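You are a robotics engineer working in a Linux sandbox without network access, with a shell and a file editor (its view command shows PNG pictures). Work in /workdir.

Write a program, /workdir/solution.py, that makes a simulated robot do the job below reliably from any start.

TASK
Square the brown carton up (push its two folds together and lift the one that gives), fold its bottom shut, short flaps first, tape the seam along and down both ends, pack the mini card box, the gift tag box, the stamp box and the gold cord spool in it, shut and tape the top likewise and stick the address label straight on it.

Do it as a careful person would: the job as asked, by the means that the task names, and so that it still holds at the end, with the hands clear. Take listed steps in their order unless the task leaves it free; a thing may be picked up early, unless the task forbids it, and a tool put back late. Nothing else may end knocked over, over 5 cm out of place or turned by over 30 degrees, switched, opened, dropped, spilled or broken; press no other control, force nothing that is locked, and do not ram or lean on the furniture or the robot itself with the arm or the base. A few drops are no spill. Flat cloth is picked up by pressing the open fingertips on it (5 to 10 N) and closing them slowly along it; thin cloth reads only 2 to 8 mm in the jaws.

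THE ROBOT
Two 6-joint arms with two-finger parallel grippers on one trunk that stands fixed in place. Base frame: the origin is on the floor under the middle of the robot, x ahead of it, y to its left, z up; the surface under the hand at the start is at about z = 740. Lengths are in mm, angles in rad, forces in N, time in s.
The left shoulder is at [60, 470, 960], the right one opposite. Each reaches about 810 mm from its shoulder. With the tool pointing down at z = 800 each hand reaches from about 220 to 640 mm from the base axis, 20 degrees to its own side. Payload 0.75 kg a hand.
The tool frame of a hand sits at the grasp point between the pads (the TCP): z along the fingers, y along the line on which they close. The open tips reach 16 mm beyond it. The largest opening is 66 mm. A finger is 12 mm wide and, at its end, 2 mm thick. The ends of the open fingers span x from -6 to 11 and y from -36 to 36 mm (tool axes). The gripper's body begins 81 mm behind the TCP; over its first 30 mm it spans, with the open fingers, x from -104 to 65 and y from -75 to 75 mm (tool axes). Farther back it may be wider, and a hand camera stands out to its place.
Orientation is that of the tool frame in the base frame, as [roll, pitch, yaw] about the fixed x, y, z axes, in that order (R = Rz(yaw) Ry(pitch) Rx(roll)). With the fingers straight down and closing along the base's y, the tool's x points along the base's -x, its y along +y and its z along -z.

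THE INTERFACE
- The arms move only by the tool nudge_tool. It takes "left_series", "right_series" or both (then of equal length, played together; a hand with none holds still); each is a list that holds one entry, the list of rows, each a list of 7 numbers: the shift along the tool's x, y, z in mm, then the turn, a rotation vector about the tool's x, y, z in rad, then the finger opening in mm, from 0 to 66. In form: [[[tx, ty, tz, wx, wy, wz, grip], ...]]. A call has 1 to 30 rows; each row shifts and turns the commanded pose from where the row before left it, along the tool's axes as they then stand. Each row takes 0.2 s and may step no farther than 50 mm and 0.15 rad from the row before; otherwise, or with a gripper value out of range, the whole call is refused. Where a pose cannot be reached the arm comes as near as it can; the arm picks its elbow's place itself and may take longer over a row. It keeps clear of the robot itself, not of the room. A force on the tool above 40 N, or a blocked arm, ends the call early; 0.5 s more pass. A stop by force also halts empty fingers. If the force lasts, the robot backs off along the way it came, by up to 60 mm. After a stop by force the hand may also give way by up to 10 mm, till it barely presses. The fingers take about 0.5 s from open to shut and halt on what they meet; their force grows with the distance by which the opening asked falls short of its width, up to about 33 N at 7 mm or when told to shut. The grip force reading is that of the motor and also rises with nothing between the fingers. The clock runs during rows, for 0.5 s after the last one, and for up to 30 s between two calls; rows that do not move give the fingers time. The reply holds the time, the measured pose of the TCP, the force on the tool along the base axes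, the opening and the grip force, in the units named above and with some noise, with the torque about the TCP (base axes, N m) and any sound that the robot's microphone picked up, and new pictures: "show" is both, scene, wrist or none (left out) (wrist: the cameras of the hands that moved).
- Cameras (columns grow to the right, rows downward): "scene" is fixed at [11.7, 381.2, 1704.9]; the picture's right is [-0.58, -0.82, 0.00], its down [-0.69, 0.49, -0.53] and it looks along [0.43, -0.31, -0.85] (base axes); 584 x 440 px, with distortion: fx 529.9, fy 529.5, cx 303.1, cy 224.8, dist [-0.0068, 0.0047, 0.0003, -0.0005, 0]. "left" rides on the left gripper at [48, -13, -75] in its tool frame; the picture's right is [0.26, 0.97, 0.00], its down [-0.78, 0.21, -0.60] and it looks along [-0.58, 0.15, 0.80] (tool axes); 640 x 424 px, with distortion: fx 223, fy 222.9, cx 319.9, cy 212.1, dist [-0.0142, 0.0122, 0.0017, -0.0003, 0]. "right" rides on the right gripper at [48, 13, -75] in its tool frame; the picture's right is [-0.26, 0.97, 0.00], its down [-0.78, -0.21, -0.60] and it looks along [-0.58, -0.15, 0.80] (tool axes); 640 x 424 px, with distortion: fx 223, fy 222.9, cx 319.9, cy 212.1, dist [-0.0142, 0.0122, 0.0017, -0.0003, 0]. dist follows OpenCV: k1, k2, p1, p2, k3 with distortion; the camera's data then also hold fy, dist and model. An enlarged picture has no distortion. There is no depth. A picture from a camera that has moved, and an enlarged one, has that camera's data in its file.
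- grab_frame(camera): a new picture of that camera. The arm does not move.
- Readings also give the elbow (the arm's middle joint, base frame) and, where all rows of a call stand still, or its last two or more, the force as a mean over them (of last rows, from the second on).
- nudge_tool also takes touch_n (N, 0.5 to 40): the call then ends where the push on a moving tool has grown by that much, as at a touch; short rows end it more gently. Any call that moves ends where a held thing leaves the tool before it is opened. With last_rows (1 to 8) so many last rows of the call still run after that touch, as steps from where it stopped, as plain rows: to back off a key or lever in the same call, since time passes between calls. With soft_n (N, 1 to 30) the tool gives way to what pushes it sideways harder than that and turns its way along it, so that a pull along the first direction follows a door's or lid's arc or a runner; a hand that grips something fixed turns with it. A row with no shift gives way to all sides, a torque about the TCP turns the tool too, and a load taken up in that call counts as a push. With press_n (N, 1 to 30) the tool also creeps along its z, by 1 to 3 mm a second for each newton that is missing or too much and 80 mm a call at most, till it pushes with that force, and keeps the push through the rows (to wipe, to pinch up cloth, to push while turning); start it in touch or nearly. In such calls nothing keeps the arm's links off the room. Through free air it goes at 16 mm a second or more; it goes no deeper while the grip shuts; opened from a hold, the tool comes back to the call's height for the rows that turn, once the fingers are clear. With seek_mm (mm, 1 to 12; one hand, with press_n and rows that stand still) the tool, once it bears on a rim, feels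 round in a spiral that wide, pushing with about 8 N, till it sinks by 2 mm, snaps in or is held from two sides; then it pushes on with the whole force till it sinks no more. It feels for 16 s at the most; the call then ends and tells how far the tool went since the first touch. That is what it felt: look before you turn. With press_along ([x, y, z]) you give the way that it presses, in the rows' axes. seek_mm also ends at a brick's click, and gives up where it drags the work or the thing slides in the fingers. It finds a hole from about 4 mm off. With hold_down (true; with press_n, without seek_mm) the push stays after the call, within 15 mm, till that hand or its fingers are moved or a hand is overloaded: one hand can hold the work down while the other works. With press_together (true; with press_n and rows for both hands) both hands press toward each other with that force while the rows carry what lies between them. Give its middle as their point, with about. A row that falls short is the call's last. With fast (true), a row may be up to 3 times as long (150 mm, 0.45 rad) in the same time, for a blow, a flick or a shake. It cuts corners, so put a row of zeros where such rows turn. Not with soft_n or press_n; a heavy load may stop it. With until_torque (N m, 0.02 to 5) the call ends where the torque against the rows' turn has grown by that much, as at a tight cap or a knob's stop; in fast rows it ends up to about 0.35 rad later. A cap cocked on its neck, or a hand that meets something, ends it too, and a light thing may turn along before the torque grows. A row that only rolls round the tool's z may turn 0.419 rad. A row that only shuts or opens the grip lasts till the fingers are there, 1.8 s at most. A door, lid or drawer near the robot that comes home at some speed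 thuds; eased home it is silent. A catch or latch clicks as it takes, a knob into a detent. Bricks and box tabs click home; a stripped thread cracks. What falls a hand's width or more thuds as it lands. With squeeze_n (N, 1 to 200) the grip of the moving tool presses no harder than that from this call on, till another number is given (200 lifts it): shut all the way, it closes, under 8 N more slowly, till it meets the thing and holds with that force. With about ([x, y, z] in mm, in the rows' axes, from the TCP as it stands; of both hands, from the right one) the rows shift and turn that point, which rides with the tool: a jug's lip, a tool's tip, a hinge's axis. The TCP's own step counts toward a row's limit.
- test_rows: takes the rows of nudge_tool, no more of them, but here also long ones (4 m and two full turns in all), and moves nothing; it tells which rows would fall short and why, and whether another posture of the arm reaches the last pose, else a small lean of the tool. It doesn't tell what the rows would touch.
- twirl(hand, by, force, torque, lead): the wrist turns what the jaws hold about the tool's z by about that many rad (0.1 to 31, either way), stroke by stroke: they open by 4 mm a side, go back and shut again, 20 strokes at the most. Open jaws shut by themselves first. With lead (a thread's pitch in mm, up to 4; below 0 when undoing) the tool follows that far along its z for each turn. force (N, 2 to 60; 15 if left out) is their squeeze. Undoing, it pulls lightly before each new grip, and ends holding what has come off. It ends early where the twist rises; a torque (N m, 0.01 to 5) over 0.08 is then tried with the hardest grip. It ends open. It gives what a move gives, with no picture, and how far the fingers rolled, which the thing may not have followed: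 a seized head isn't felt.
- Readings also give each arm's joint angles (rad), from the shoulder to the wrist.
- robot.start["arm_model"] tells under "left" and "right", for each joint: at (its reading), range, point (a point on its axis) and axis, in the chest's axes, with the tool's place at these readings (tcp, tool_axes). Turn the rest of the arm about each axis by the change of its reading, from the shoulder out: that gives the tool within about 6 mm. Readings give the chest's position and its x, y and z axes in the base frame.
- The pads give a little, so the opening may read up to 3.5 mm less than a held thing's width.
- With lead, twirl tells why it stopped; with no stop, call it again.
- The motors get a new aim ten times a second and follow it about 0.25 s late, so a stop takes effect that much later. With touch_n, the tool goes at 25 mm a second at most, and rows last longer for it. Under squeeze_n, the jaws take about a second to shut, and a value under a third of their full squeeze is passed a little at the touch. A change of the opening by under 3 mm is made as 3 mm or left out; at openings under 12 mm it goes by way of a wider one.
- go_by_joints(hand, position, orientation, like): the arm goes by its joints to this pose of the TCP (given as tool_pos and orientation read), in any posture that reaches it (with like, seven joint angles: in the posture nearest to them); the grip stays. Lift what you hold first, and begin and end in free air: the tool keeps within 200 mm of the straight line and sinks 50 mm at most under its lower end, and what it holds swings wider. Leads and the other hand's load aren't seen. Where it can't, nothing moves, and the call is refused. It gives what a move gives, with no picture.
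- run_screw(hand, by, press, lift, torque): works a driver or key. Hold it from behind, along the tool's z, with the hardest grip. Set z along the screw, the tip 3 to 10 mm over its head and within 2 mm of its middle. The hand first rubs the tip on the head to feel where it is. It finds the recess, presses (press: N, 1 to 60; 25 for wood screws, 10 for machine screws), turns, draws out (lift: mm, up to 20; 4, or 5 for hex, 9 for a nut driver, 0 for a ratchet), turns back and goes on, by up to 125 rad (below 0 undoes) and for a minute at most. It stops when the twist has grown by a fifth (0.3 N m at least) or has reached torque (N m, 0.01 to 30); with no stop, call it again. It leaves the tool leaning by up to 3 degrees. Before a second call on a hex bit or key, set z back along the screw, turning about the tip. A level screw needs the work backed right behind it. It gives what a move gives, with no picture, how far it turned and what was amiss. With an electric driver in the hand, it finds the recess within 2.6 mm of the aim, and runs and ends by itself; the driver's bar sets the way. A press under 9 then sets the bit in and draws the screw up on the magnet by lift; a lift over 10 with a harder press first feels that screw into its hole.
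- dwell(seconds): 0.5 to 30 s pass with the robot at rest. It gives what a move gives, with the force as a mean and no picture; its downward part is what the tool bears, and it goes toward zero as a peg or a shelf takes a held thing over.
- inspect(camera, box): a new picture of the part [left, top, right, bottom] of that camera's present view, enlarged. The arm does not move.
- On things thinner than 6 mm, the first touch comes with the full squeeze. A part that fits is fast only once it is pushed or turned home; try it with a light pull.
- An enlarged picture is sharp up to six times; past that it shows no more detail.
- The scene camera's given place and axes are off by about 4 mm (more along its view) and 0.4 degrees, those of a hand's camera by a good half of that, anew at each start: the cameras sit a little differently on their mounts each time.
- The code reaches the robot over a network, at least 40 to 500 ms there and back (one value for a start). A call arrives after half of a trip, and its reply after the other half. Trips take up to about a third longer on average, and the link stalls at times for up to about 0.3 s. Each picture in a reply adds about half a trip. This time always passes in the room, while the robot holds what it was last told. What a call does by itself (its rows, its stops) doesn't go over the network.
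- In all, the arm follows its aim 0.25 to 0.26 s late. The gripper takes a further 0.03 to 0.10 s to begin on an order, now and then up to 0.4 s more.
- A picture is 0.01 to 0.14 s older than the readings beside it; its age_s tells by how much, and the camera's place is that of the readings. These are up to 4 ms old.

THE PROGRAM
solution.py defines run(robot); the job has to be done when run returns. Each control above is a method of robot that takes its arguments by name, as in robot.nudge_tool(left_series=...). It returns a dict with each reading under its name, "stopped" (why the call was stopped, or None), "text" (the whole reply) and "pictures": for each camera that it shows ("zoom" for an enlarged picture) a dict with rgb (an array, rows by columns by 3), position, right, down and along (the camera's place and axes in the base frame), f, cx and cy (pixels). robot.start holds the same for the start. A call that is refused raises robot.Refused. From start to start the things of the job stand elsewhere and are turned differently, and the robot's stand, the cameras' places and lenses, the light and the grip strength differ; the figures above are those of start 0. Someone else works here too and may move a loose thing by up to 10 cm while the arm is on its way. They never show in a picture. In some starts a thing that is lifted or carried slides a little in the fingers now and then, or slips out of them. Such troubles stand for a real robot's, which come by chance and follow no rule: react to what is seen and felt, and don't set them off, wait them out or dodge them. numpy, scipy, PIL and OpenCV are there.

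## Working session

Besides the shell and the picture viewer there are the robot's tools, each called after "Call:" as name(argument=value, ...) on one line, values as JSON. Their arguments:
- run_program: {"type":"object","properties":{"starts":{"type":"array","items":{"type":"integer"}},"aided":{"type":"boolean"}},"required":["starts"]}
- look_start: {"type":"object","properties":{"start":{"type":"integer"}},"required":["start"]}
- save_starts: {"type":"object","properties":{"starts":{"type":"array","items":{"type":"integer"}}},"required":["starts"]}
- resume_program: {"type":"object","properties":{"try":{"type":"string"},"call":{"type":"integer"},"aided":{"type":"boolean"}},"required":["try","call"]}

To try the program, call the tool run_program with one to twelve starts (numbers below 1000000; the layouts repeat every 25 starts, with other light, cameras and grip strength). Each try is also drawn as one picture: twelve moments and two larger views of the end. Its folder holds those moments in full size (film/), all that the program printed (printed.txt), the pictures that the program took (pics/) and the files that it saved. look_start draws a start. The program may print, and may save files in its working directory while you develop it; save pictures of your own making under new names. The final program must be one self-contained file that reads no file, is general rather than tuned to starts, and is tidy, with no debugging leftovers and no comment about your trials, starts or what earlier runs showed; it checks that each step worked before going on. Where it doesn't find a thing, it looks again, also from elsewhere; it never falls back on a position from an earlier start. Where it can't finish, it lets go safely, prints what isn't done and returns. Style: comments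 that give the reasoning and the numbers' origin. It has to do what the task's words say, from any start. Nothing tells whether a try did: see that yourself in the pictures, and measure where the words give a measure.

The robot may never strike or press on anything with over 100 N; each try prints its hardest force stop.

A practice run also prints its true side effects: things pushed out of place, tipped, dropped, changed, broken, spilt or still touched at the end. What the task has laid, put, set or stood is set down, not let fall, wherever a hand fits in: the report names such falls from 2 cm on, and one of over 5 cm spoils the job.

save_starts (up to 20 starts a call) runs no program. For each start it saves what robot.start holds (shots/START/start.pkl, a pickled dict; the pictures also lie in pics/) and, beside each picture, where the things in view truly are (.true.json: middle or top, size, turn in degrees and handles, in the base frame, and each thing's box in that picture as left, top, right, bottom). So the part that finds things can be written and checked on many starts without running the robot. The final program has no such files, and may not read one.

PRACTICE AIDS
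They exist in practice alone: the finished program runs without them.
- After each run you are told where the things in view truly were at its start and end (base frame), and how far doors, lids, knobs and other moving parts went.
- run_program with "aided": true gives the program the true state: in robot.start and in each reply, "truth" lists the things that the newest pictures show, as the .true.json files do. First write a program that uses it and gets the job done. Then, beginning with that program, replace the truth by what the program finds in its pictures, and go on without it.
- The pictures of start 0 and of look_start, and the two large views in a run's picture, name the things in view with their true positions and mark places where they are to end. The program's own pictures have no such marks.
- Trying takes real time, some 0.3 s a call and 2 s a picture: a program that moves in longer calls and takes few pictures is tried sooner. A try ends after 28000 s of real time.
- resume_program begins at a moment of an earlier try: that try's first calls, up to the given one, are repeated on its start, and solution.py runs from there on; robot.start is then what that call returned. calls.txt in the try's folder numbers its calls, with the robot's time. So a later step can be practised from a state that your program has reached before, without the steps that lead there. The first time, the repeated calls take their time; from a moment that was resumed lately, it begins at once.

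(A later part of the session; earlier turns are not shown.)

```bash
cd /workdir && cat src/a_geom.py src/b_kin.py src/c_rig.py
```

```text
import cv2
import numpy as np
from scipy import ndimage
from scipy.optimize import least_squares
from scipy.spatial.distance import cdist
from scipy.spatial.transform import Rotation

# ---------------------------------------------------------------------------
# Geometry. A pose is a 4 x 4 matrix in the base frame; lengths are in mm.
# ---------------------------------------------------------------------------
X, Y, Z = np.eye(3)
DEG = np.pi / 180
HANDS = ("left", "right")


class Trouble(Exception):
    """A step that could not be done."""


def unit(v):
    v = np.asarray(v, float)
    return v / np.linalg.norm(v)


def rot(v):
    """Matrix of a rotation vector."""
    return cv2.Rodrigues(np.asarray(v, float).reshape(3, 1))[0]


def rotvec(R):
    return Rotation.from_matrix(R).as_rotvec()


def pose(p=(0, 0, 0), R=None):
    T = np.eye(4)
    T[:3, 3] = p
    if R is not None:
        T[:3, :3] = R
    return T


def inv(T):
    return pose(-T[:3, :3].T @ T[:3, 3], T[:3, :3].T)


def at(T, P):
    """Points given in the frame T, in the frame that T is given in."""
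    return np.asarray(P, float) @ T[:3, :3].T + T[:3, 3]


def shifted(T, d):
    return pose(d) @ T


def turn_about(point, v):
    R = rot(v)
    return pose(np.asarray(point, float) - R @ point, R)


def axes(z, x=None, y=None):
    """Rotation with this z axis and with x (or y) as near as can be to the given way."""
    z = unit(z)
    if x is not None:
        x = unit(np.asarray(x, float) - z * (z @ x))
        return np.column_stack([x, np.cross(z, x), z])
    y = unit(np.asarray(y, float) - z * (z @ y))
    return np.column_stack([np.cross(y, z), y, z])


def blend(A, B, s):
    R = A[:3, :3] @ rot(s * rotvec(A[:3, :3].T @ B[:3, :3]))
    return pose(A[:3, 3] + s * (B[:3, 3] - A[:3, 3]), R)


def gap(A, B):
    """Distance and angle between two poses."""
    return np.linalg.norm(A[:3, 3] - B[:3, 3]), np.linalg.norm(rotvec(A[:3, :3].T @ B[:3, :3]))


def wrap(a):
    return (a + np.pi) % (2 * np.pi) - np.pi


def heading(v):
    return np.arctan2(v[1], v[0])


def level(angle):
    return np.array([np.cos(angle), np.sin(angle), 0.0])


def rx(a):
    c, s = np.cos(a), np.sin(a)
    return np.array([[1, 0, 0], [0, c, -s], [0, s, c]])


def ry(a):
    c, s = np.cos(a), np.sin(a)
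    return np.array([[c, 0, s], [0, 1, 0], [-s, 0, c]])


def rz(a):
    c, s = np.cos(a), np.sin(a)
    return np.array([[c, -s, 0], [s, c, 0], [0, 0, 1]])


class Chain:
    """One arm: waist, shoulder, elbow and a wrist whose three axes meet in a point.

    Its angles are those of the readings without the unused third one; waist, forearm roll and
    tool roll are signed so that the same formulas serve both arms.
    """

    def __init__(self, model, chest):
        used = [0, 1, 3, 4, 5, 6]
        point = np.array(model["point"])[used] + chest
        self.side = 1 if point[0][1] > 0 else -1
        self.sign = np.array([-self.side, 1, 1, -self.side, 1, -self.side])
        self.limit = np.sort(np.array(model["range"])[used] * self.sign[:, None], axis=1)
        self.shoulder = point[1]
        upper = point[2] - point[1]
        self.upper = np.linalg.norm(upper)
        self.fore = np.linalg.norm(point[4] - point[2])
        self.hand = np.linalg.norm(np.array(model["tcp"]) + chest - point[4])
        q = self.angles(model["at"])
        self.crook = np.arctan2(upper @ level(q[0]), upper[2]) - q[1]

    def angles(self, reading):
        return np.array(reading)[[0, 1, 3, 4, 5, 6]] * self.sign

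    def reading(self, q):
        return np.insert(q * self.sign, 2, 0.0).tolist()

    def links(self, q):
        """Elbow, wrist, the six joint axes and the tool's pose."""
        R0 = rz(q[0])
        elbow = self.shoulder + self.upper * (R0 @ ry(q[1] + self.crook)[:, 2])
        R2 = R0 @ ry(q[1] + q[2])
        wrist = elbow + self.fore * R2[:, 2]
        R4 = R2 @ rz(q[3]) @ ry(q[4])
        R = R4 @ rz(q[5])
        joint_axes = np.array([Z, R0[:, 1], R0[:, 1], R2[:, 2], R4[:, 1], R[:, 2]])
        return elbow, wrist, joint_axes, pose(wrist + self.hand * R[:, 2], R)

    def forward(self, q):
        return self.links(q)[3]

    def jacobian(self, q):
        elbow, wrist, a, T = self.links(q)
        arms = T[:3, 3] - np.array([self.shoulder, self.shoulder, elbow, wrist, wrist, wrist])
        return np.vstack([np.cross(a, arms).T, a.T])

    def inverse(self, T, near=None, flip=None):
        """Angles for a tool pose (elbow up); a pose out of reach gives the stretched arm.

        Of the two wrist postures it takes the one nearer to `near`, or the one named by `flip`.
        """
        w = T[:3, 3] - self.hand * T[:3, 2] - self.shoulder
        waist = np.arctan2(w[1], w[0])
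        d = np.linalg.norm(w)
        bend = np.arccos(np.clip((d * d - self.upper ** 2 - self.fore ** 2) / (2 * self.upper * self.fore), -1, 1))
        lean = np.arctan2(np.hypot(w[0], w[1]), w[2]) - np.arctan2(
            self.fore * np.sin(bend), self.upper + self.fore * np.cos(bend))
        M = (rz(waist) @ ry(lean + bend)).T @ T[:3, :3]
        found = []
        for s in ((1, -1) if flip is None else (-1,) if flip else (1,)):
            q = np.array([waist, lean - self.crook, bend + self.crook, np.arctan2(s * M[1, 2], s * M[0, 2]),
                          s * np.arccos(np.clip(M[2, 2], -1, 1)), np.arctan2(s * M[2, 1], -s * M[2, 0])])
            if near is not None:
                q[[3, 5]] = near[[3, 5]] + wrap(q[[3, 5]] - near[[3, 5]])
            found.append(q)
        return found[0] if near is None else min(found, key=lambda q: np.abs(q - near).sum())

    def weight(self, q, load=None):
        """Torque of gravity about each joint (N m); load is (kg, point in the tool frame)."""
        elbow, wrist, a, T = self.links(q)
        s = self.shoulder
        # Masses (kg) of an arm of this build, each with the last joint that carries it.
        parts = [(0.8, s + 0.7 * (elbow - s), 1), (0.8, elbow + 0.35 * (wrist - elbow), 2),
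                 (0.3, elbow + 0.85 * (wrist - elbow), 3), (0.4, wrist + 45 * T[:3, 2], 4),
                 (0.7, wrist + 115 * T[:3, 2] - 10 * T[:3, 0], 5)]
        if load is not None:
            parts.append((load[0], at(T, load[1]), 5))
        pivots = np.array([s, s, elbow, wrist, wrist, wrist])
        torque = np.zeros(6)
        for mass, centre, last in parts:
            d = centre - pivots[:last + 1]
            torque[:last + 1] += 9.81e-3 * mass * (d[:, 0] * a[:last + 1, 1] - d[:, 1] * a[:last + 1, 0])
        return torque

    def room(self, q):
        """How far (rad) the angles are from the nearest joint stop or from the stretched arm."""
        return min((q - self.limit[:, 0]).min(), (self.limit[:, 1] - q).min(), q[2] - self.crook - 0.05)


# ---------------------------------------------------------------------------
# Pictures and motion.
# ---------------------------------------------------------------------------
TABLE = 740.0
ROW_S = 0.2
OPEN = 66.0
# The soft joints yield to torque (rad per N m) and trail their command by their friction (rad).
JOINT_GIVE = np.array([0.13, 0.13, 0.12, 0.9, 0.7, 2.0]) * DEG
JOINT_YIELD = np.array([0.75, 0.28, 0.25, 0.9, 0.7, 2.5]) * DEG
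JOINT_DRAG = np.array([0.27, 0.6, 0.48, 0.12, 0.13, 0.28]) * DEG


def camera_pose(picture):
    u, _, vt = np.linalg.svd(np.column_stack([picture["right"], picture["down"], picture["along"]]))
    return pose(picture["position"], u @ vt)


class View:
    """A picture without distortion and the pose of its camera (x right, y down, z along)."""

    def __init__(self, picture, T, name):
        self.T, self.name = T, name
        self.f, self.centre = float(picture["f"]), np.array([picture["cx"], picture["cy"]]) - 0.5   # counted from pixel middles
        self.rgb = np.ascontiguousarray(picture["rgb"])
        if picture.get("dist") is not None:
            K = np.array([[self.f, 0, self.centre[0]], [0, picture["fy"], self.centre[1]], [0, 0, 1]])
            even = K.copy()
            even[1, 1] = self.f
            maps = cv2.initUndistortRectifyMap(K, np.array(picture["dist"], float), None, even, self.rgb.shape[1::-1], cv2.CV_32FC1)
            self.rgb = cv2.remap(self.rgb, *maps, cv2.INTER_CUBIC, borderMode=cv2.BORDER_REPLICATE)
        self.size = np.array(self.rgb.shape[1::-1])

    @property
    def eye(self):
        return self.T[:3, 3]

    def project(self, P):
        Q = (np.asarray(P, float) - self.eye) @ self.T[:3, :3]
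        return self.f * Q[..., :2] / np.maximum(Q[..., 2:], 1.0) + self.centre

    def rays(self, uv):
        xy = (np.asarray(uv, float) - self.centre) / self.f
        d = np.concatenate([xy, np.ones_like(xy[..., :1])], -1) @ self.T[:3, :3].T
        return d / np.linalg.norm(d, axis=-1, keepdims=True)

    def hit(self, uv, height):
        """Where the rays of these pixels cross a level plane."""
        d = self.rays(uv)
        return self.eye + d * ((height - self.eye[2]) / np.minimum(d[..., 2:], -1e-3))

    def holds(self, uv, margin=2):
        return ((uv >= margin) & (uv <= self.size - 1 - margin)).all(-1)


def sample(image, uv):
    """Values of an image at pixel places of any array shape."""
    flat = np.clip(uv, -9, 9999).astype(np.float32).reshape(-1, 2)
    n = len(flat)
    grid = np.concatenate([flat, np.zeros((-n % 512, 2), np.float32)]).reshape(-1, 512, 2)
    values = cv2.remap(image, grid, None, cv2.INTER_LINEAR)
    return values.reshape(-1, *image.shape[2:])[:n].reshape(uv.shape[:-1] + image.shape[2:])


class Arm:
    """What is known of one arm. `aim` is where the tool should truly be, `command` what the robot holds."""

    def __init__(self, name, start):
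        self.name = name
        self.chain = Chain(start["arm_model"][name], np.array(start["chest position"]))
        self.offset = np.zeros(6)       # true minus read joint angles, from the calibration
        self.mount = np.eye(4)          # the camera's true pose in its stated pose
        self.load = None                # mass (kg) and middle (tool frame) of what the hand holds
        self.carried = None             # balls that cover it
        self.flipped = False            # whether the wrist is bent backward
        self.grip = OPEN
        self.read(start)
        self.resume()

    def read(self, reply):
        key = self.name + "_"
        self.read_pose = pose(reply[key + "tool_pos"], Rotation.from_euler("xyz", reply[key + "orientation"]).as_matrix())
        self.read_q = self.chain.angles(reply[key + "joint angles"])
        self.force = np.array(reply[key + "ft_force"])
        self.width = reply[key + "gripper_width"]

    def resume(self):
        """Go on from where the arm stands, as the robot does after a stop."""
        self.aim_q = self.q
        self.command = self.read_pose
        self.drag = np.zeros(6)
        self.bias = np.zeros(6)

    @property
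    def q(self):
        return self.read_q + self.offset

    @property
    def now(self):
        return self.chain.forward(self.q)

    @property
    def aim(self):
        return self.chain.forward(self.aim_q)

    def solve(self, T):
        """Angles for a tool pose, with the wrist bent the way that it is now."""
        return self.chain.inverse(T, flip=self.flipped)

    def order(self, q):
        """The pose to command so that the joints truly come to q, in spite of sag and friction."""
        self.drag = np.clip(self.drag + 4 * (q - self.aim_q), -JOINT_DRAG, JOINT_DRAG)
        self.bias = self.bias * np.exp(-np.abs(q - self.aim_q).max())
        self.aim_q = q
        own = self.chain.weight(q)
        sag = JOINT_GIVE * own + JOINT_YIELD * (self.chain.weight(q, self.load) - own)
        return self.chain.forward(q - self.offset - sag + self.drag + self.bias)

    def pressing(self, T, force, point=(0, 0, 16)):
        """The aim that leaves the tool at T while this point of it pushes with the force (N, base frame)."""
        q = self.solve(T)
        torque = self.chain.jacobian(q).T @ np.r_[force, np.cross(T[:3, :3] @ point, force)] / 1000
        return self.chain.forward(q + JOINT_YIELD * torque)

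    def row(self, q):
        step = inv(self.command) @ self.order(q)
        shift, turn = step[:3, 3], rotvec(step[:3, :3])
        cut = min(1.0, 49.0 / (np.linalg.norm(shift) + 1e-9), 0.147 / (np.linalg.norm(turn) + 1e-9))
        shift, turn = np.round(shift * cut, 1), np.round(turn * cut, 3)
        self.command = self.command @ pose(shift, rot(turn))
        return shift.tolist() + turn.tolist() + [float(self.grip)]


class Rig:
    """The robot, moved and seen in true coordinates."""

    def __init__(self, robot):
        self.robot = robot
        self.arms = {h: Arm(h, robot.start) for h in HANDS}
        self.left, self.right = self.arms["left"], self.arms["right"]
        self.lenses = {c: {k: v for k, v in p.items() if k != "rgb"} | {"size": p["rgb"].shape[1::-1]}
                       for c, p in robot.start["pictures"].items()}
        self.scene_pose = camera_pose(self.lenses["scene"])
        for h, arm in self.arms.items():
            arm.camera = inv(arm.read_pose) @ camera_pose(self.lenses[h])

    def call(self, control, **arguments):
        reply = getattr(self.robot, control)(**arguments)
        for h, arm in self.arms.items():
            if h + "_tool_pos" in reply:
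                arm.read(reply)
        return reply

    def camera(self, name):
        if name == "scene":
            return self.scene_pose
        arm = self.arms[name]
        return arm.now @ arm.camera @ arm.mount

    def look(self, name, points=None, margin=1.15):
        """A picture; with points, enlarged (6 times at most) so that it just shows them."""
        T, lens = self.camera(name), self.lenses[name]
        if points is not None:
            Q = at(inv(T), points).reshape(-1, 3)
            uv = lens["f"] * Q[:, :2] / np.maximum(Q[:, 2:], 1.0) + [lens["cx"], lens["cy"]]
            size = np.array(lens["size"], float)
            low, high = np.clip(uv.min(0), 0, size), np.clip(uv.max(0), 0, size)
            half = size / 2 * np.clip(((high - low) / size).max() * margin, 1 / 6, 1)
            if half[0] < 0.45 * size[0]:
                middle = np.clip((low + high) / 2, half, size - half)
                box = np.round(np.r_[middle - half, middle + half]).astype(int).tolist()
                return View(self.call("inspect", camera=name, box=box)["pictures"]["zoom"], T, name)
        return View(self.call("grab_frame", camera=name)["pictures"][name], T, name)

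    def play(self, joints, **options):
        """Run the arms through these true joint angles, one row each. Tells whether all rows ran."""
        count = len(next(iter(joints.values())))
        for first in range(0, count, 30):
            series = {h + "_series": [[self.arms[h].row(q) for q in qs[first:first + 30]]] for h, qs in joints.items()}
            reply = self.call("nudge_tool", **series, **options)
            if reply["stopped"] or "out of reach" in reply["text"]:
                print("stopped:", reply["stopped"] or "out of reach")
                for h in joints:
                    self.arms[h].resume()
                    self.jump(h, self.arms[h].q)
                return False
        return True

    def move(self, speed=150.0, spin=0.6, rest=0, squeeze=None, **paths):
        """Straight moves through the given poses; both hands pass their poses at the same moments."""
        paths = {h: [self.arms[h].aim] + (list(p) if isinstance(p, list) else [p]) for h, p in paths.items()}
        legs = max(len(p) for p in paths.values())
        paths = {h: p + p[-1:] * (legs - len(p)) for h, p in paths.items()}
        steps = np.array([[gap(a, b) for a, b in zip(p, p[1:])] for p in paths.values()]).max(0)
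        clock = np.r_[0, np.cumsum(np.maximum((steps / [speed, spin]).max(1), 1e-3))]
        # Every corner of a long leg gets a row of its own; short legs are run through.
        marks = [0.0]
        for a, b in zip(clock, clock[1:]):
            if b - marks[-1] > 0.6 * ROW_S or b == clock[-1]:
                marks += np.linspace(marks[-1], b, int(np.ceil((b - marks[-1]) / ROW_S - 0.05)) + 1 or 2)[1:].tolist() or [b]
        joints = {}
        for h, path in paths.items():
            chain, q, joints[h] = self.arms[h].chain, self.arms[h].aim_q, []
            for t in marks[1:] + marks[-1:] * rest:
                k = min(np.searchsorted(clock, t - 1e-9) - 1, legs - 2)
                q = chain.inverse(blend(path[k], path[k + 1], (t - clock[k]) / (clock[k + 1] - clock[k])), q)
                joints[h].append(q)
        return self.play(joints, **({} if squeeze is None else {"squeeze_n": squeeze}))

    def rows_of(self, pace=0.45, **ways):
        """Postures, one a row, that take the arms through these true joint angles and end together."""
        joints = {}
        for h, way in ways.items():
            arm, joints[h] = self.arms[h], []
            for a, b in zip([arm.aim_q] + way, way):
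                poses = [arm.chain.forward(k) for k in np.linspace(a, b, 9)]
                far, turn = np.array([gap(*pair) for pair in zip(poses, poses[1:])]).max(0) * 8
                count = max(np.abs(b - a).max() / (2 * pace * ROW_S), far / (100 * pace), turn / (0.3 * pace))
                joints[h] += list(np.linspace(a, b, int(count) + 3)[1:])
        count = max(len(qs) for qs in joints.values()) + 1
        return {h: qs + qs[-1:] * (count - len(qs)) for h, qs in joints.items()}

    def jump(self, hand, q):
        """Let the robot plan the way to these true joint angles; this may change the wrist posture."""
        arm = self.arms[hand]
        arm.bias = np.zeros(6)
        T = arm.order(q)
        try:
            reply = self.call("go_by_joints", hand=hand, position=T[:3, 3].tolist(), like=arm.chain.reading(q - arm.offset),
                              orientation=Rotation.from_matrix(T[:3, :3]).as_euler("xyz").tolist())
        except self.robot.Refused as refusal:
            reply = {"stopped": str(refusal)}
        if reply["stopped"]:
            print("stopped:", reply["stopped"])
            arm.resume()
            return False
        arm.command = T
        arm.aim_q = arm.chain.inverse(arm.aim, arm.q)
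        return True

    def settle(self, *hands, tolerance=1.2, tries=3):
        """In free air, trim the commands till the tools stand at their aims."""
        for _ in range(tries):
            late = [self.arms[h] for h in hands if gap(self.arms[h].now, self.arms[h].aim) @ np.array([1, 100]) > tolerance + 0.5]
            if not late:
                return
            for arm in late:
                error = arm.aim_q - arm.q
                error[np.abs(error) < 0.0012] = 0
                arm.bias = arm.bias + 0.8 * error
                arm.drag = np.where(error == 0, arm.drag, np.sign(error) * JOINT_DRAG)
            self.play({arm.name: [arm.aim_q] * 3 for arm in late})

    def fingers(self, squeeze=None, rows=4, **widths):
        for h, width in widths.items():
            self.arms[h].grip = width
        self.play({h: [self.arms[h].aim_q] * rows for h in widths}, **({} if squeeze is None else {"squeeze_n": squeeze}))
```

```bash
cd /workdir && cat src/d_cal.py src/e_plan.py src/f_things.py
```

```text
# ---------------------------------------------------------------------------
# Calibration. The joint readings are off by constant angles and every camera sits a little off its stated
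# place. The leaflet is rich in corners and stands still, so all cameras look at it, the hands from six
# postures each, and the errors are those that make all rays to the same corner meet.
# ---------------------------------------------------------------------------
LEAFLET_MIDDLE_Z = TABLE + 130      # it leans back about 25 degrees behind the work place
LEAFLET_LEAN = 25 * DEG
# Camera place, row of the picture that sees the leaflet (degrees below its middle) and roll of the view,
# for the left hand; the right one mirrors them. They spread all six joint angles widely.
SURVEY = [((320, 450, 1150), -30, -80), ((250, 430, 1240), 10, -70), ((280, 130, 1070), -30, -10),
          ((420, 210, 1240), -30, 10), ((300, 260, 1190), -30, 70), ((410, 370, 1190), -30, 100)]


def gaze(arm, eye, target, row, roll):
    """Tool pose that puts its camera at `eye` and sees `target` at the given row angle, clear of the fingers."""
    seen = arm.camera[:3, :3] @ unit([-0.03 * arm.chain.side, np.tan(row), 1])
    R = axes(np.asarray(target, float) - eye, x=-Z) @ rz(roll) @ axes(seen, x=X).T
    return pose(eye - R @ arm.camera[:3, 3], R)


def find_leaflet(view):
    """Middle of the dark print on white that stands behind the work place."""
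    rgb = view.rgb.astype(np.float32)
    grey = rgb.mean(-1)
    paper = cv2.morphologyEx(rgb, cv2.MORPH_CLOSE, np.ones((5, 5)))
    white = (paper[..., 2] > 0.68 * paper[..., 0]) & (paper.mean(-1) > np.median(grey))
    rows, columns = np.nonzero(white & (grey < 0.85 * paper.mean(-1)))
    P = view.hit(np.c_[columns, rows], LEAFLET_MIDDLE_Z)
    P = P[(P[:, 0] > 600) & (P[:, 0] < 1050) & (np.abs(P[:, 1]) < 400)]
    if len(P) < 30:
        return np.array([800.0, 0.0, LEAFLET_MIDDLE_Z])
    return np.median(P, 0)


def leaflet_tracks(views, middle):
    """Pixels of the same leaflet corners in many views: arrays of corner number, view number and pixel."""
    u, v = np.meshgrid(np.arange(-330, 330, 0.8), np.arange(-260, 260, 0.8))
    plane = middle - u[..., None] * Y - v[..., None] * np.array([np.sin(LEAFLET_LEAN), 0, np.cos(LEAFLET_LEAN)])
    sift = cv2.SIFT_create(2500, contrastThreshold=0.02)
    maps, flats, keys = [], [], []
    for view in views:
        # Drawn onto the leaflet's rough plane, all views look alike whatever their slant.
        maps.append(view.project(plane).astype(np.float32))
        grey = sample(cv2.cvtColor(view.rgb, cv2.COLOR_RGB2GRAY), maps[-1]).astype(np.float32)
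        flats.append(np.clip(grey * 220 / max(np.percentile(grey, 97), 20), 0, 255).astype(np.uint8))
        mask = cv2.erode(view.holds(maps[-1]).astype(np.uint8), np.ones((9, 9))) * (cv2.blur(flats[-1], (21, 21)) > 60)
        points, codes = sift.detectAndCompute(flats[-1], mask.astype(np.uint8))
        keys.append((np.array([p.pt for p in points], np.float32), codes))

    def link(a, b):
        if min(len(keys[a][0]), len(keys[b][0])) < 20:
            return None, []
        pairs = cv2.BFMatcher().knnMatch(keys[a][1], keys[b][1], k=2)
        i, j = np.array([(m.queryIdx, m.trainIdx) for m, n in pairs if m.distance < 0.8 * n.distance], int).reshape(-1, 2).T
        H, good = cv2.findHomography(keys[a][0][i], keys[b][0][j], cv2.RANSAC, 2.5) if len(i) > 12 else (None, None)
        return (H, keys[a][0][i[good.ravel() > 0]]) if H is not None and good.sum() >= 15 else (None, [])

    def detail(image):
        image = image.astype(np.float32)
        wide = cv2.GaussianBlur(image, (0, 0), 7)
        return np.clip(128 + 200 * (cv2.GaussianBlur(image, (0, 0), 1.0) - wide) / (wide + 25), 0, 255).astype(np.uint8)

    richest = np.argsort([-len(k[0]) * (view.name != "scene") for k, view in zip(keys, views)])[:3]
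    links = max(([link(a, b) for b in range(len(views))] for a in richest),
                key=lambda found: sum(np.sqrt(len(p)) for _, p in found) - np.sqrt(max(len(p) for _, p in found)))
    first = int(np.argmax([len(p) for _, p in links]))
    shared = np.concatenate([p for k, (_, p) in enumerate(links) if k != first and len(p)] or [np.zeros((0, 2))])
    if len(shared) < 60:
        raise Trouble("the cameras found too little in common to calibrate the arms")
    mask = np.zeros(u.shape, np.uint8)
    mask[tuple(shared[:, ::-1].astype(int).T)] = 1
    base = detail(flats[first])
    corners = cv2.goodFeaturesToTrack(base, 160, 0.02, 14, mask=cv2.dilate(mask, np.ones((17, 17))), blockSize=9)
    tracks = []
    for k, (H, _) in enumerate(links):
        if H is None:
            continue
        over = detail(cv2.warpPerspective(flats[k], H, u.shape[::-1], flags=cv2.INTER_LINEAR | cv2.WARP_INVERSE_MAP))
        moved, found, _ = cv2.calcOpticalFlowPyrLK(base, over, corners, None, winSize=(25, 25), maxLevel=1)
        places = sample(maps[k], cv2.perspectiveTransform(moved, H)[:, 0])
        for n, (a, b) in enumerate(zip(corners[:, 0], moved[:, 0])):
            patches = [cv2.getRectSubPix(image, (25, 25), tuple(map(float, p))) for image, p in ((base, a), (over, b))]
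            if found[n] and np.linalg.norm(a - b) < 8 and cv2.matchTemplate(*patches, cv2.TM_CCOEFF_NORMED)[0, 0] > 0.8:
                tracks.append((n, k, *places[n]))
    tracks = np.array(tracks)
    tracks = tracks[np.bincount(tracks[:, 0].astype(int))[tracks[:, 0].astype(int)] >= 4]
    return np.unique(tracks[:, 0], return_inverse=True)[1], tracks[:, 1].astype(int), tracks[:, 2:]


def adjust(rig, views, angles, tracks):
    """Bundle adjustment: sets joint offsets and camera mounts, and returns the corners and the rays' miss (mm)."""
    corner, seen_in, pixels = tracks
    local = np.zeros((len(corner), 3))
    for k, view in enumerate(views):
        local[seen_in == k] = view.rays(pixels[seen_in == k]) @ view.T[:3, :3]
    stated = camera_pose(rig.lenses["scene"])
    # Expected size of each error, from the robot's description; then a small error of each single view,
    # for the arm's flex. A view counts as much as some 20 corners, since its corners err together.
    one_arm = np.r_[np.array([1.5, 1.2, 1.2, 4, 3, 4]) * DEG, [2.0] * 3, [0.25 * DEG] * 3]
    spread = np.r_[one_arm, one_arm, 3, 3, 5, [0.4 * DEG] * 3, np.tile([0.06 * DEG] * 3, len(views))]
    weight = np.sqrt(20 / np.maximum(np.bincount(seen_in), 20))[seen_in] / 0.15

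    def misses(x):
        x = x * spread
        cameras = []
        for view, q, wobble in zip(views, angles, x[30:].reshape(-1, 3)):
            if view.name == "scene":
                T = stated @ pose(x[24:27], rot(x[27:30]))
            else:
                arm, e = rig.arms[view.name], x[12 * HANDS.index(view.name):]
                T = arm.chain.forward(q + e[:6]) @ arm.camera @ pose(e[6:9], rot(e[9:12])) @ pose(R=rot(wobble))
            cameras.append(T)
        cameras = np.array(cameras)[seen_in]
        d, eye = np.einsum("nij,nj->ni", cameras[:, :3, :3], local), cameras[:, :3, 3]
        across = np.eye(3) - d[:, :, None] * d[:, None, :]
        A, b = np.zeros((corner.max() + 1, 3, 3)), np.zeros((corner.max() + 1, 3))
        np.add.at(A, corner, across * trust[:, None, None])
        np.add.at(b, corner, np.einsum("nij,nj->ni", across, eye) * trust[:, None])
        points = np.linalg.solve(A + 1e-9 * np.eye(3), b[..., None])[..., 0]
        return np.einsum("nij,nj->ni", across, points[corner] - eye), points

    x, trust = np.zeros(len(spread)), np.ones(len(corner))
    for _ in range(4):
        x = least_squares(lambda x: np.r_[(misses(x)[0] * (weight * np.sqrt(trust))[:, None]).ravel(), x], x,
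                          method="lm", max_nfev=5 * len(x)).x
        miss = np.linalg.norm(misses(x)[0], axis=1)
        trust = 1 / (1 + (miss / (2.5 * np.median(miss))) ** 4)
    points = misses(x)[1]
    x = x * spread
    for k, h in enumerate(HANDS):
        arm, e = rig.arms[h], x[12 * k:]
        arm.aim_q = arm.aim_q + e[:6] - arm.offset
        arm.offset, arm.mount = e[:6], pose(e[6:9], rot(e[9:12]))
    rig.scene_pose = stated @ pose(x[24:27], rot(x[27:30]))
    return points, np.median(miss)


def calibrate(rig):
    """Returns points of the leaflet."""
    middle = find_leaflet(rig.look("scene"))
    outline = middle + np.array([[s * 65, t * 220, s * 140] for s in (-1, 1) for t in (-1, 1)])
    views, angles = [], []
    for h, arm in rig.arms.items():
        # Rows count from the commanded pose, which the readings do not tell; a move to a given pose fixes it.
        rig.jump(h, arm.q - [0, 0.05, 0, 0, 0, 0])
    for number, (eye, row, roll) in enumerate(SURVEY):
        goals = {}
        for h, arm in rig.arms.items():
            side = arm.chain.side
            T = gaze(arm, np.array(eye) * [1, side, 1], middle, row * DEG, side * roll * DEG)
            goals[h] = [arm.chain.inverse(T, flip=False)]
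        rig.play(rig.rows_of(**goals))
        rig.call("dwell", seconds=0.6)      # a picture is older than its readings, so the arms must be at rest
        for h in HANDS + ("scene",) * (number in (0, 2)):
            views.append(rig.look(h, outline, margin=1.0))
            angles.append(rig.arms[h].read_q if h != "scene" else None)
    tracks = leaflet_tracks(views, middle)
    counts = np.bincount(tracks[1], minlength=len(views))
    points, miss = adjust(rig, views, angles, tracks)
    for h in HANDS:
        if sum(n >= 15 for n, view in zip(counts, views) if view.name == h) < 4 or miss > 1.0:
            raise Trouble("the %s arm could not be calibrated" % h)
    return points


# ---------------------------------------------------------------------------
# Keeping clear. An arm is covered by balls, everything else by boxes (pose, half size).
# ---------------------------------------------------------------------------
TIP = 16.0      # the fingertips reach this far beyond the TCP


def tip_pose(point, R):
    """Tool pose that has the middle of its fingertips at this point."""
    return pose(np.asarray(point, float) - TIP * R[:, 2], R)


def box(T, low, high):
    """The box between two corners given in the frame T."""
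    low, high = np.array(low, float), np.array(high, float)
    return T @ pose((low + high) / 2), np.abs(high - low) / 2


def box_corners(boxes):
    signs = np.array([[i, j, k] for i in (-1, 1) for j in (-1, 1) for k in (-1, 1)])
    return np.concatenate([at(T, signs * half) for T, half in boxes])


def hand_balls(width, side):
    """Rows of x, y, z, radius (tool frame) and the clearance wanted, which is least near the fingertips."""
    balls = []
    for back in (9, 16, 25, 36, 50, 66, 82):
        # Seen in the hand cameras: a finger widens and thickens by 0.39 mm for each mm behind its tip.
        wide, thick = min(4 + 0.39 * back, 28), min(2 + 0.39 * back, 26)
        balls += [(i * (wide - thick / 2), j * (width + thick) / 2, TIP - back, thick / 2, 0.12 * (back - 9))
                  for i in (-1, 0, 1) for j in (-1, 1)]
    balls += [(x, y, -86, 14, 10) for x in (-8, 8) for y in (-62, -40, -14, 14, 40, 62)]               # rail
    balls += [(56, -13 * side, -81, 15, 10), (35, -13 * side, -95, 14, 10)]                            # camera
    balls += [(x, y, z, 20, 10) for x in (-50, -74, -98) for y in (-9, 9) for z in (-108, -132)]       # bracket
    balls += [(0, 0, -120, 28, 12), (0, 0, -160, 38, 12), (0, 0, -200, 44, 12)]                        # wrist
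    return np.array(balls, float)


def arm_balls(arm, Q, width=None):
    """Middles (postures x balls x 3), radii and wanted clearances of an arm and of what it carries."""
    chain, Q = arm.chain, np.atleast_2d(Q)
    hand = hand_balls(arm.grip if width is None else width, chain.side)
    if arm.carried is not None:
        hand = np.vstack([hand, arm.carried])
    upper = Rotation.from_euler("ZY", np.c_[Q[:, 0], Q[:, 1] + chain.crook]).as_matrix()
    fore = Rotation.from_euler("ZY", np.c_[Q[:, 0], Q[:, 1] + Q[:, 2]]).as_matrix()
    R = fore @ Rotation.from_euler("ZYZ", Q[:, 3:]).as_matrix()
    elbow = chain.shoulder + chain.upper * upper[:, :, 2]
    wrist = elbow + chain.fore * fore[:, :, 2]
    share = np.linspace(0, 0.84, 6)[None, :, None]
    middles = np.concatenate([wrist[:, None] + (hand[:, :3] + chain.hand * Z) @ R.transpose(0, 2, 1),
                              elbow[:, None] + share * (wrist - elbow)[:, None]], 1)
    return middles, np.r_[hand[:, 3], [42.0] * 6], np.r_[hand[:, 4], [15.0] * 6]


class Obstacles:
    def __init__(self, boxes, other=None):
        """other: the balls of the other arm, as arm_balls gives them for one posture."""
        self.frames = np.array([inv(T)[:3] for T, _ in boxes])
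        self.halves = np.array([half for _, half in boxes])
        self.other = other

    def distance(self, P):
        """From each point to the nearest obstacle; below zero inside one."""
        local = (P @ self.frames[:, :, :3].reshape(-1, 3).T).reshape(P.shape[:-1] + (-1, 3)) + self.frames[:, :, 3]
        beyond = np.abs(local) - self.halves
        d = (np.linalg.norm(np.maximum(beyond, 0), axis=-1) + np.minimum(beyond.max(-1), 0)).min(-1)
        if self.other is not None:
            middles, radii, _ = self.other
            apart = cdist(P.reshape(-1, 3), middles[0]) - radii - 12     # the robot keeps a margin to itself
            d = np.minimum(d, apart.min(-1).reshape(d.shape))
        return d

    def crowding(self, balls):
        """For each posture, by how much (mm) the arm comes nearer than it should."""
        middles, radii, wanted = balls
        return (radii + wanted - self.distance(middles)).max(-1)


def leans(z, spread, step=10):
    """Directions up to `spread` degrees from z, each with a cost that is 1 at 30 degrees."""
    R = axes(z, x=[0.3, 0.1, 1])
    return [((tilt / 30) ** 2, R @ rz(a) @ ry(tilt * DEG) @ Z) for tilt in np.arange(0, spread + 1, step)
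            for a in np.linspace(0, 2 * np.pi, max(1, round(360 * np.sin(tilt * DEG) / step)), endpoint=False)]


def stances(z, spread, closing=None, step=10):
    """Tool rotations that lean from z, with costs; they close as nearly as can be along `closing`, or any way."""
    if closing is not None:
        return [(cost, axes(d, y=s * np.asarray(closing))) for cost, d in leans(z, spread, step) for s in (1, -1)]
    return [(cost, axes(d, x=[0.3, 0.1, 1]) @ rz(a * DEG)) for cost, d in leans(z, spread, step) for a in range(0, 360, 30)]


def strain(arm, q):
    """Cost of a posture near a joint stop, near the stretched arm or with the wrist straight."""
    chain = arm.chain
    room = min(chain.room(q), chain.room(q - arm.offset), abs(q[4]) - 8 * DEG) / DEG
    spare = (chain.upper + chain.fore) * (1 - np.cos((q[2] - chain.crook) / 2))       # mm of reach that are left
    return 100.0 if room < 4 or spare < 12 else max(0.0, 18 - room, (32 - spare) * 0.8) ** 2 / 150


def choose(arm, options, path, scenes, width=None, limit=12.0):
    """The best of the options (cost, choice): path(choice) gives tool poses, each to keep clear of its scene.

    Returns the cost and the choice; 3 mm of missing clearance cost as much as a lean of 30 degrees.
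    """
    best, chosen, known = limit, None, {}

    def rate(k, T):
        key = (k, T.round(3).tobytes())      # many options share their first or their last pose
        if key not in known:
            q = arm.solve(T)
            cost = strain(arm, q)
            if cost < best:
                scene = scenes if isinstance(scenes, Obstacles) else scenes[k]
                cost += max(0.0, scene.crowding(arm_balls(arm, q, width))[0]) / 3
            known[key] = cost, q
        return known[key]

    for cost, choice in sorted(options, key=lambda option: option[0]):
        if cost >= best:
            break
        poses, worst, Q = path(choice), 0.0, {}
        for k in [0, len(poses) - 1] + list(range(1, len(poses) - 1)):
            extra, Q[k] = rate(k, poses[k])
            worst = max(worst, extra)
            if cost + worst >= best:
                break
        else:
            steps = np.abs(np.diff([Q[k] for k in sorted(Q)], axis=0))
            cost += worst + 0.03 * np.abs(Q[0] - arm.aim_q).sum() + 0.1 * steps.sum() + 100 * (steps > 1.2).any()
            if cost < best:
                best, chosen = cost, choice
    return best, chosen


def route(arm, goal, scene):
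    """Postures through which the arm gets to the goal; away from both ends it keeps 15 mm more than wanted."""
    start = arm.aim_q
    ends = arm_balls(arm, [start, goal])
    spare = -scene.crowding(ends) - 1

    def free(a, b):
        balls = arm_balls(arm, np.linspace(a, b, int(np.abs(a - b).max() / 0.035) + 3))
        away = np.linalg.norm(balls[0][:, None] - ends[0][None], axis=-1).max(-1)
        return all(-scene.crowding(balls) >= np.minimum(15, (spare + 0.08 * away).min(-1)))

    def length(*postures):
        return sum(np.linalg.norm((a - b) * [1, 1, 1, 0.4, 0.4, 0.3]) for a, b in zip(postures, postures[1:]))

    if free(start, goal):
        return [goal]
    dice = np.random.default_rng(0)
    for scatter in (0.25, 0.5):
        # Ways round lie mostly above the straight way, where shoulder and elbow are drawn up.
        stops = start + dice.uniform(-0.1, 1.1, (120, 1)) * (goal - start) + scatter * dice.normal([0, -0.7, -0.4, 0, 0, 0], 1, (120, 6))
        stops = sorted((q for q in stops if arm.chain.room(q) > 0.1 and q[4] * np.sign(goal[4]) > 0.25), key=lambda q: length(start, q, goal))
        outs, ins = [], []
        for q in stops:
            out, home = free(start, q), free(q, goal)
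            if out and home:
                return [q, goal]
            outs += [q] * out
            ins += [q] * home
        for a, b in sorted(((a, b) for a in outs for b in ins), key=lambda pair: length(start, *pair, goal))[:60]:
            if free(a, b):
                return [a, b, goal]
    raise Trouble("the %s arm finds no free way" % arm.name)

# ---------------------------------------------------------------------------
# The things. Their sizes were measured in enlarged pictures.
# ---------------------------------------------------------------------------
BOARD = 3.5
LONG, SHORT, FLAP = 220.0, 160.0, 80.0
WALL_HALF = (47.0, 50.5)        # half height of the short and of the long walls: the long flaps shut over the short ones


class Carton:
    """Four walls round the z axis of the frame T: 0 and 2 are the short ones, at +x and -x, 1 and 3 the long ones.

    skew is the angle between neighbouring walls (90 degrees when square). folds[end, wall] is how far a flap is
    folded in; end 0 is at +z, and that is always the end being worked on.
    """

    def __init__(self, T, skew, folds):
        self.T, self.skew, self.folds = T, skew, np.array(folds, float)

    def but(self, T=None, skew=None, folds=None):
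        """A copy with these changes; folds gives new angles of end 0 by wall."""
        other = Carton(self.T if T is None else T, self.skew if skew is None else skew, self.folds)
        for wall, angle in (folds or {}).items():
            other.folds[0, wall] = angle
        return other

    def upended(self):
        """The same carton with its ends' numbers swapped, by half a turn of the frame about x."""
        return Carton(self.T @ pose(R=rx(np.pi)), np.pi - self.skew, self.folds[::-1][:, [0, 3, 2, 1]])

    def wall(self, i):
        """Frame in the middle of a wall's board: x points outward, y along the wall."""
        R = rz((self.skew - np.pi / 2, np.pi / 2)[i % 2] + np.pi * (i // 2))
        middle = (LONG / 2 * X, SHORT / 2 * level(self.skew))[i % 2] * (1, -1)[i // 2]
        return self.T @ pose(middle + R[:, 0] * BOARD / 2, R)

    def flap(self, i, angle=None, end=0):
        """Frame in the middle of a flap's fold: x points out of its outer face, z to its free edge."""
        angle = self.folds[end, i] if angle is None else angle
        return self.wall(i) @ pose(R=rx(np.pi * end)) @ pose(WALL_HALF[i % 2] * Z, ry(-angle))

    def boxes(self):
        plates = []
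        for i in range(4):
            half = (SHORT, LONG)[i % 2] / 2
            plates.append((self.wall(i), np.array([BOARD / 2, half, WALL_HALF[i % 2]])))
            plates += [box(self.flap(i, end=end), [-BOARD / 2, BOARD - half, 0], [BOARD / 2, half - BOARD, FLAP]) for end in (0, 1)]
        return plates

    def middle(self):
        """Middle of gravity."""
        plates = self.boxes()
        return np.average([T[:3, 3] for T, _ in plates], 0, [half.prod() for _, half in plates])

    def floor(self):
        """Frame on the table under the wall that the carton lies on: x along it, y toward the top flaps."""
        return pose([*self.wall(3)[:2, 3], TABLE], rz(heading(self.T[:3, 0])))

    def on_table(self, clear=0.0):
        return self.but(T=shifted(self.T, (TABLE + clear - box_corners(self.boxes())[:, 2].min()) * Z))


def lying_carton(floor, skew, folds=np.zeros((2, 4))):
    """The carton on a long wall, bottom flaps toward the robot."""
    return Carton(floor @ pose(SHORT / 2 * np.array([np.cos(skew), 0, np.sin(skew)]) + BOARD * Z, rx(np.pi / 2)), skew, folds)


# The tape gun's frame: origin in the middle of its roller, x from the handle to the roller, z along the roller,
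# upward as it lies on its side.
ROLLER = 11.8
GUN_HEIGHT = 30.0
GUN_ROLL = np.array([-104.5, 58.5, 0])


def gun_boxes(G):
    return [box(G, [-160, 4, -30], [-50, 113, 29]), box(G, [-60, -14, -30], [13, 40, 26]), box(G, [-302, 19, -19], [-160, 43, 17])]


def gun_balls():
    """As hand_balls, in the gun's frame; the roller itself is left out, since it is meant to touch."""
    rim = [(*(GUN_ROLL + 40 * level(a))[:2], z, 15, 6) for a in np.arange(8) * np.pi / 4 for z in (-15, 14)]
    return np.array(rim + [(x, 31, 0, 19, 8) for x in (-200, -230, -260, -285)] + [(-38, 12, z, 16, 2) for z in (-14, 10)], float)


GUN_TIP = np.array([-184.0, 31, -16])


def gun_grip(tilt):
    """The hand takes the handle just behind the roll, where the weight twists the grip least, leaning forward (degrees)."""
    return tip_pose(GUN_TIP + [0.7 * tilt, 0, 0], axes(ry(-tilt * DEG) @ -Z, y=-Y))


GUN_MIDDLE = np.array([-120.0, 50, 0])
GUN_HELD = np.array([-184.0, 31, -5])


def gun_pose(roller, elevation, way):
    """The gun upright, with its handle pointing along `way` and raised by the elevation (degrees)."""
    return pose(roller, axes(np.cross(Z, way), x=-np.cos(elevation * DEG) * way - np.sin(elevation * DEG) * Z))
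```

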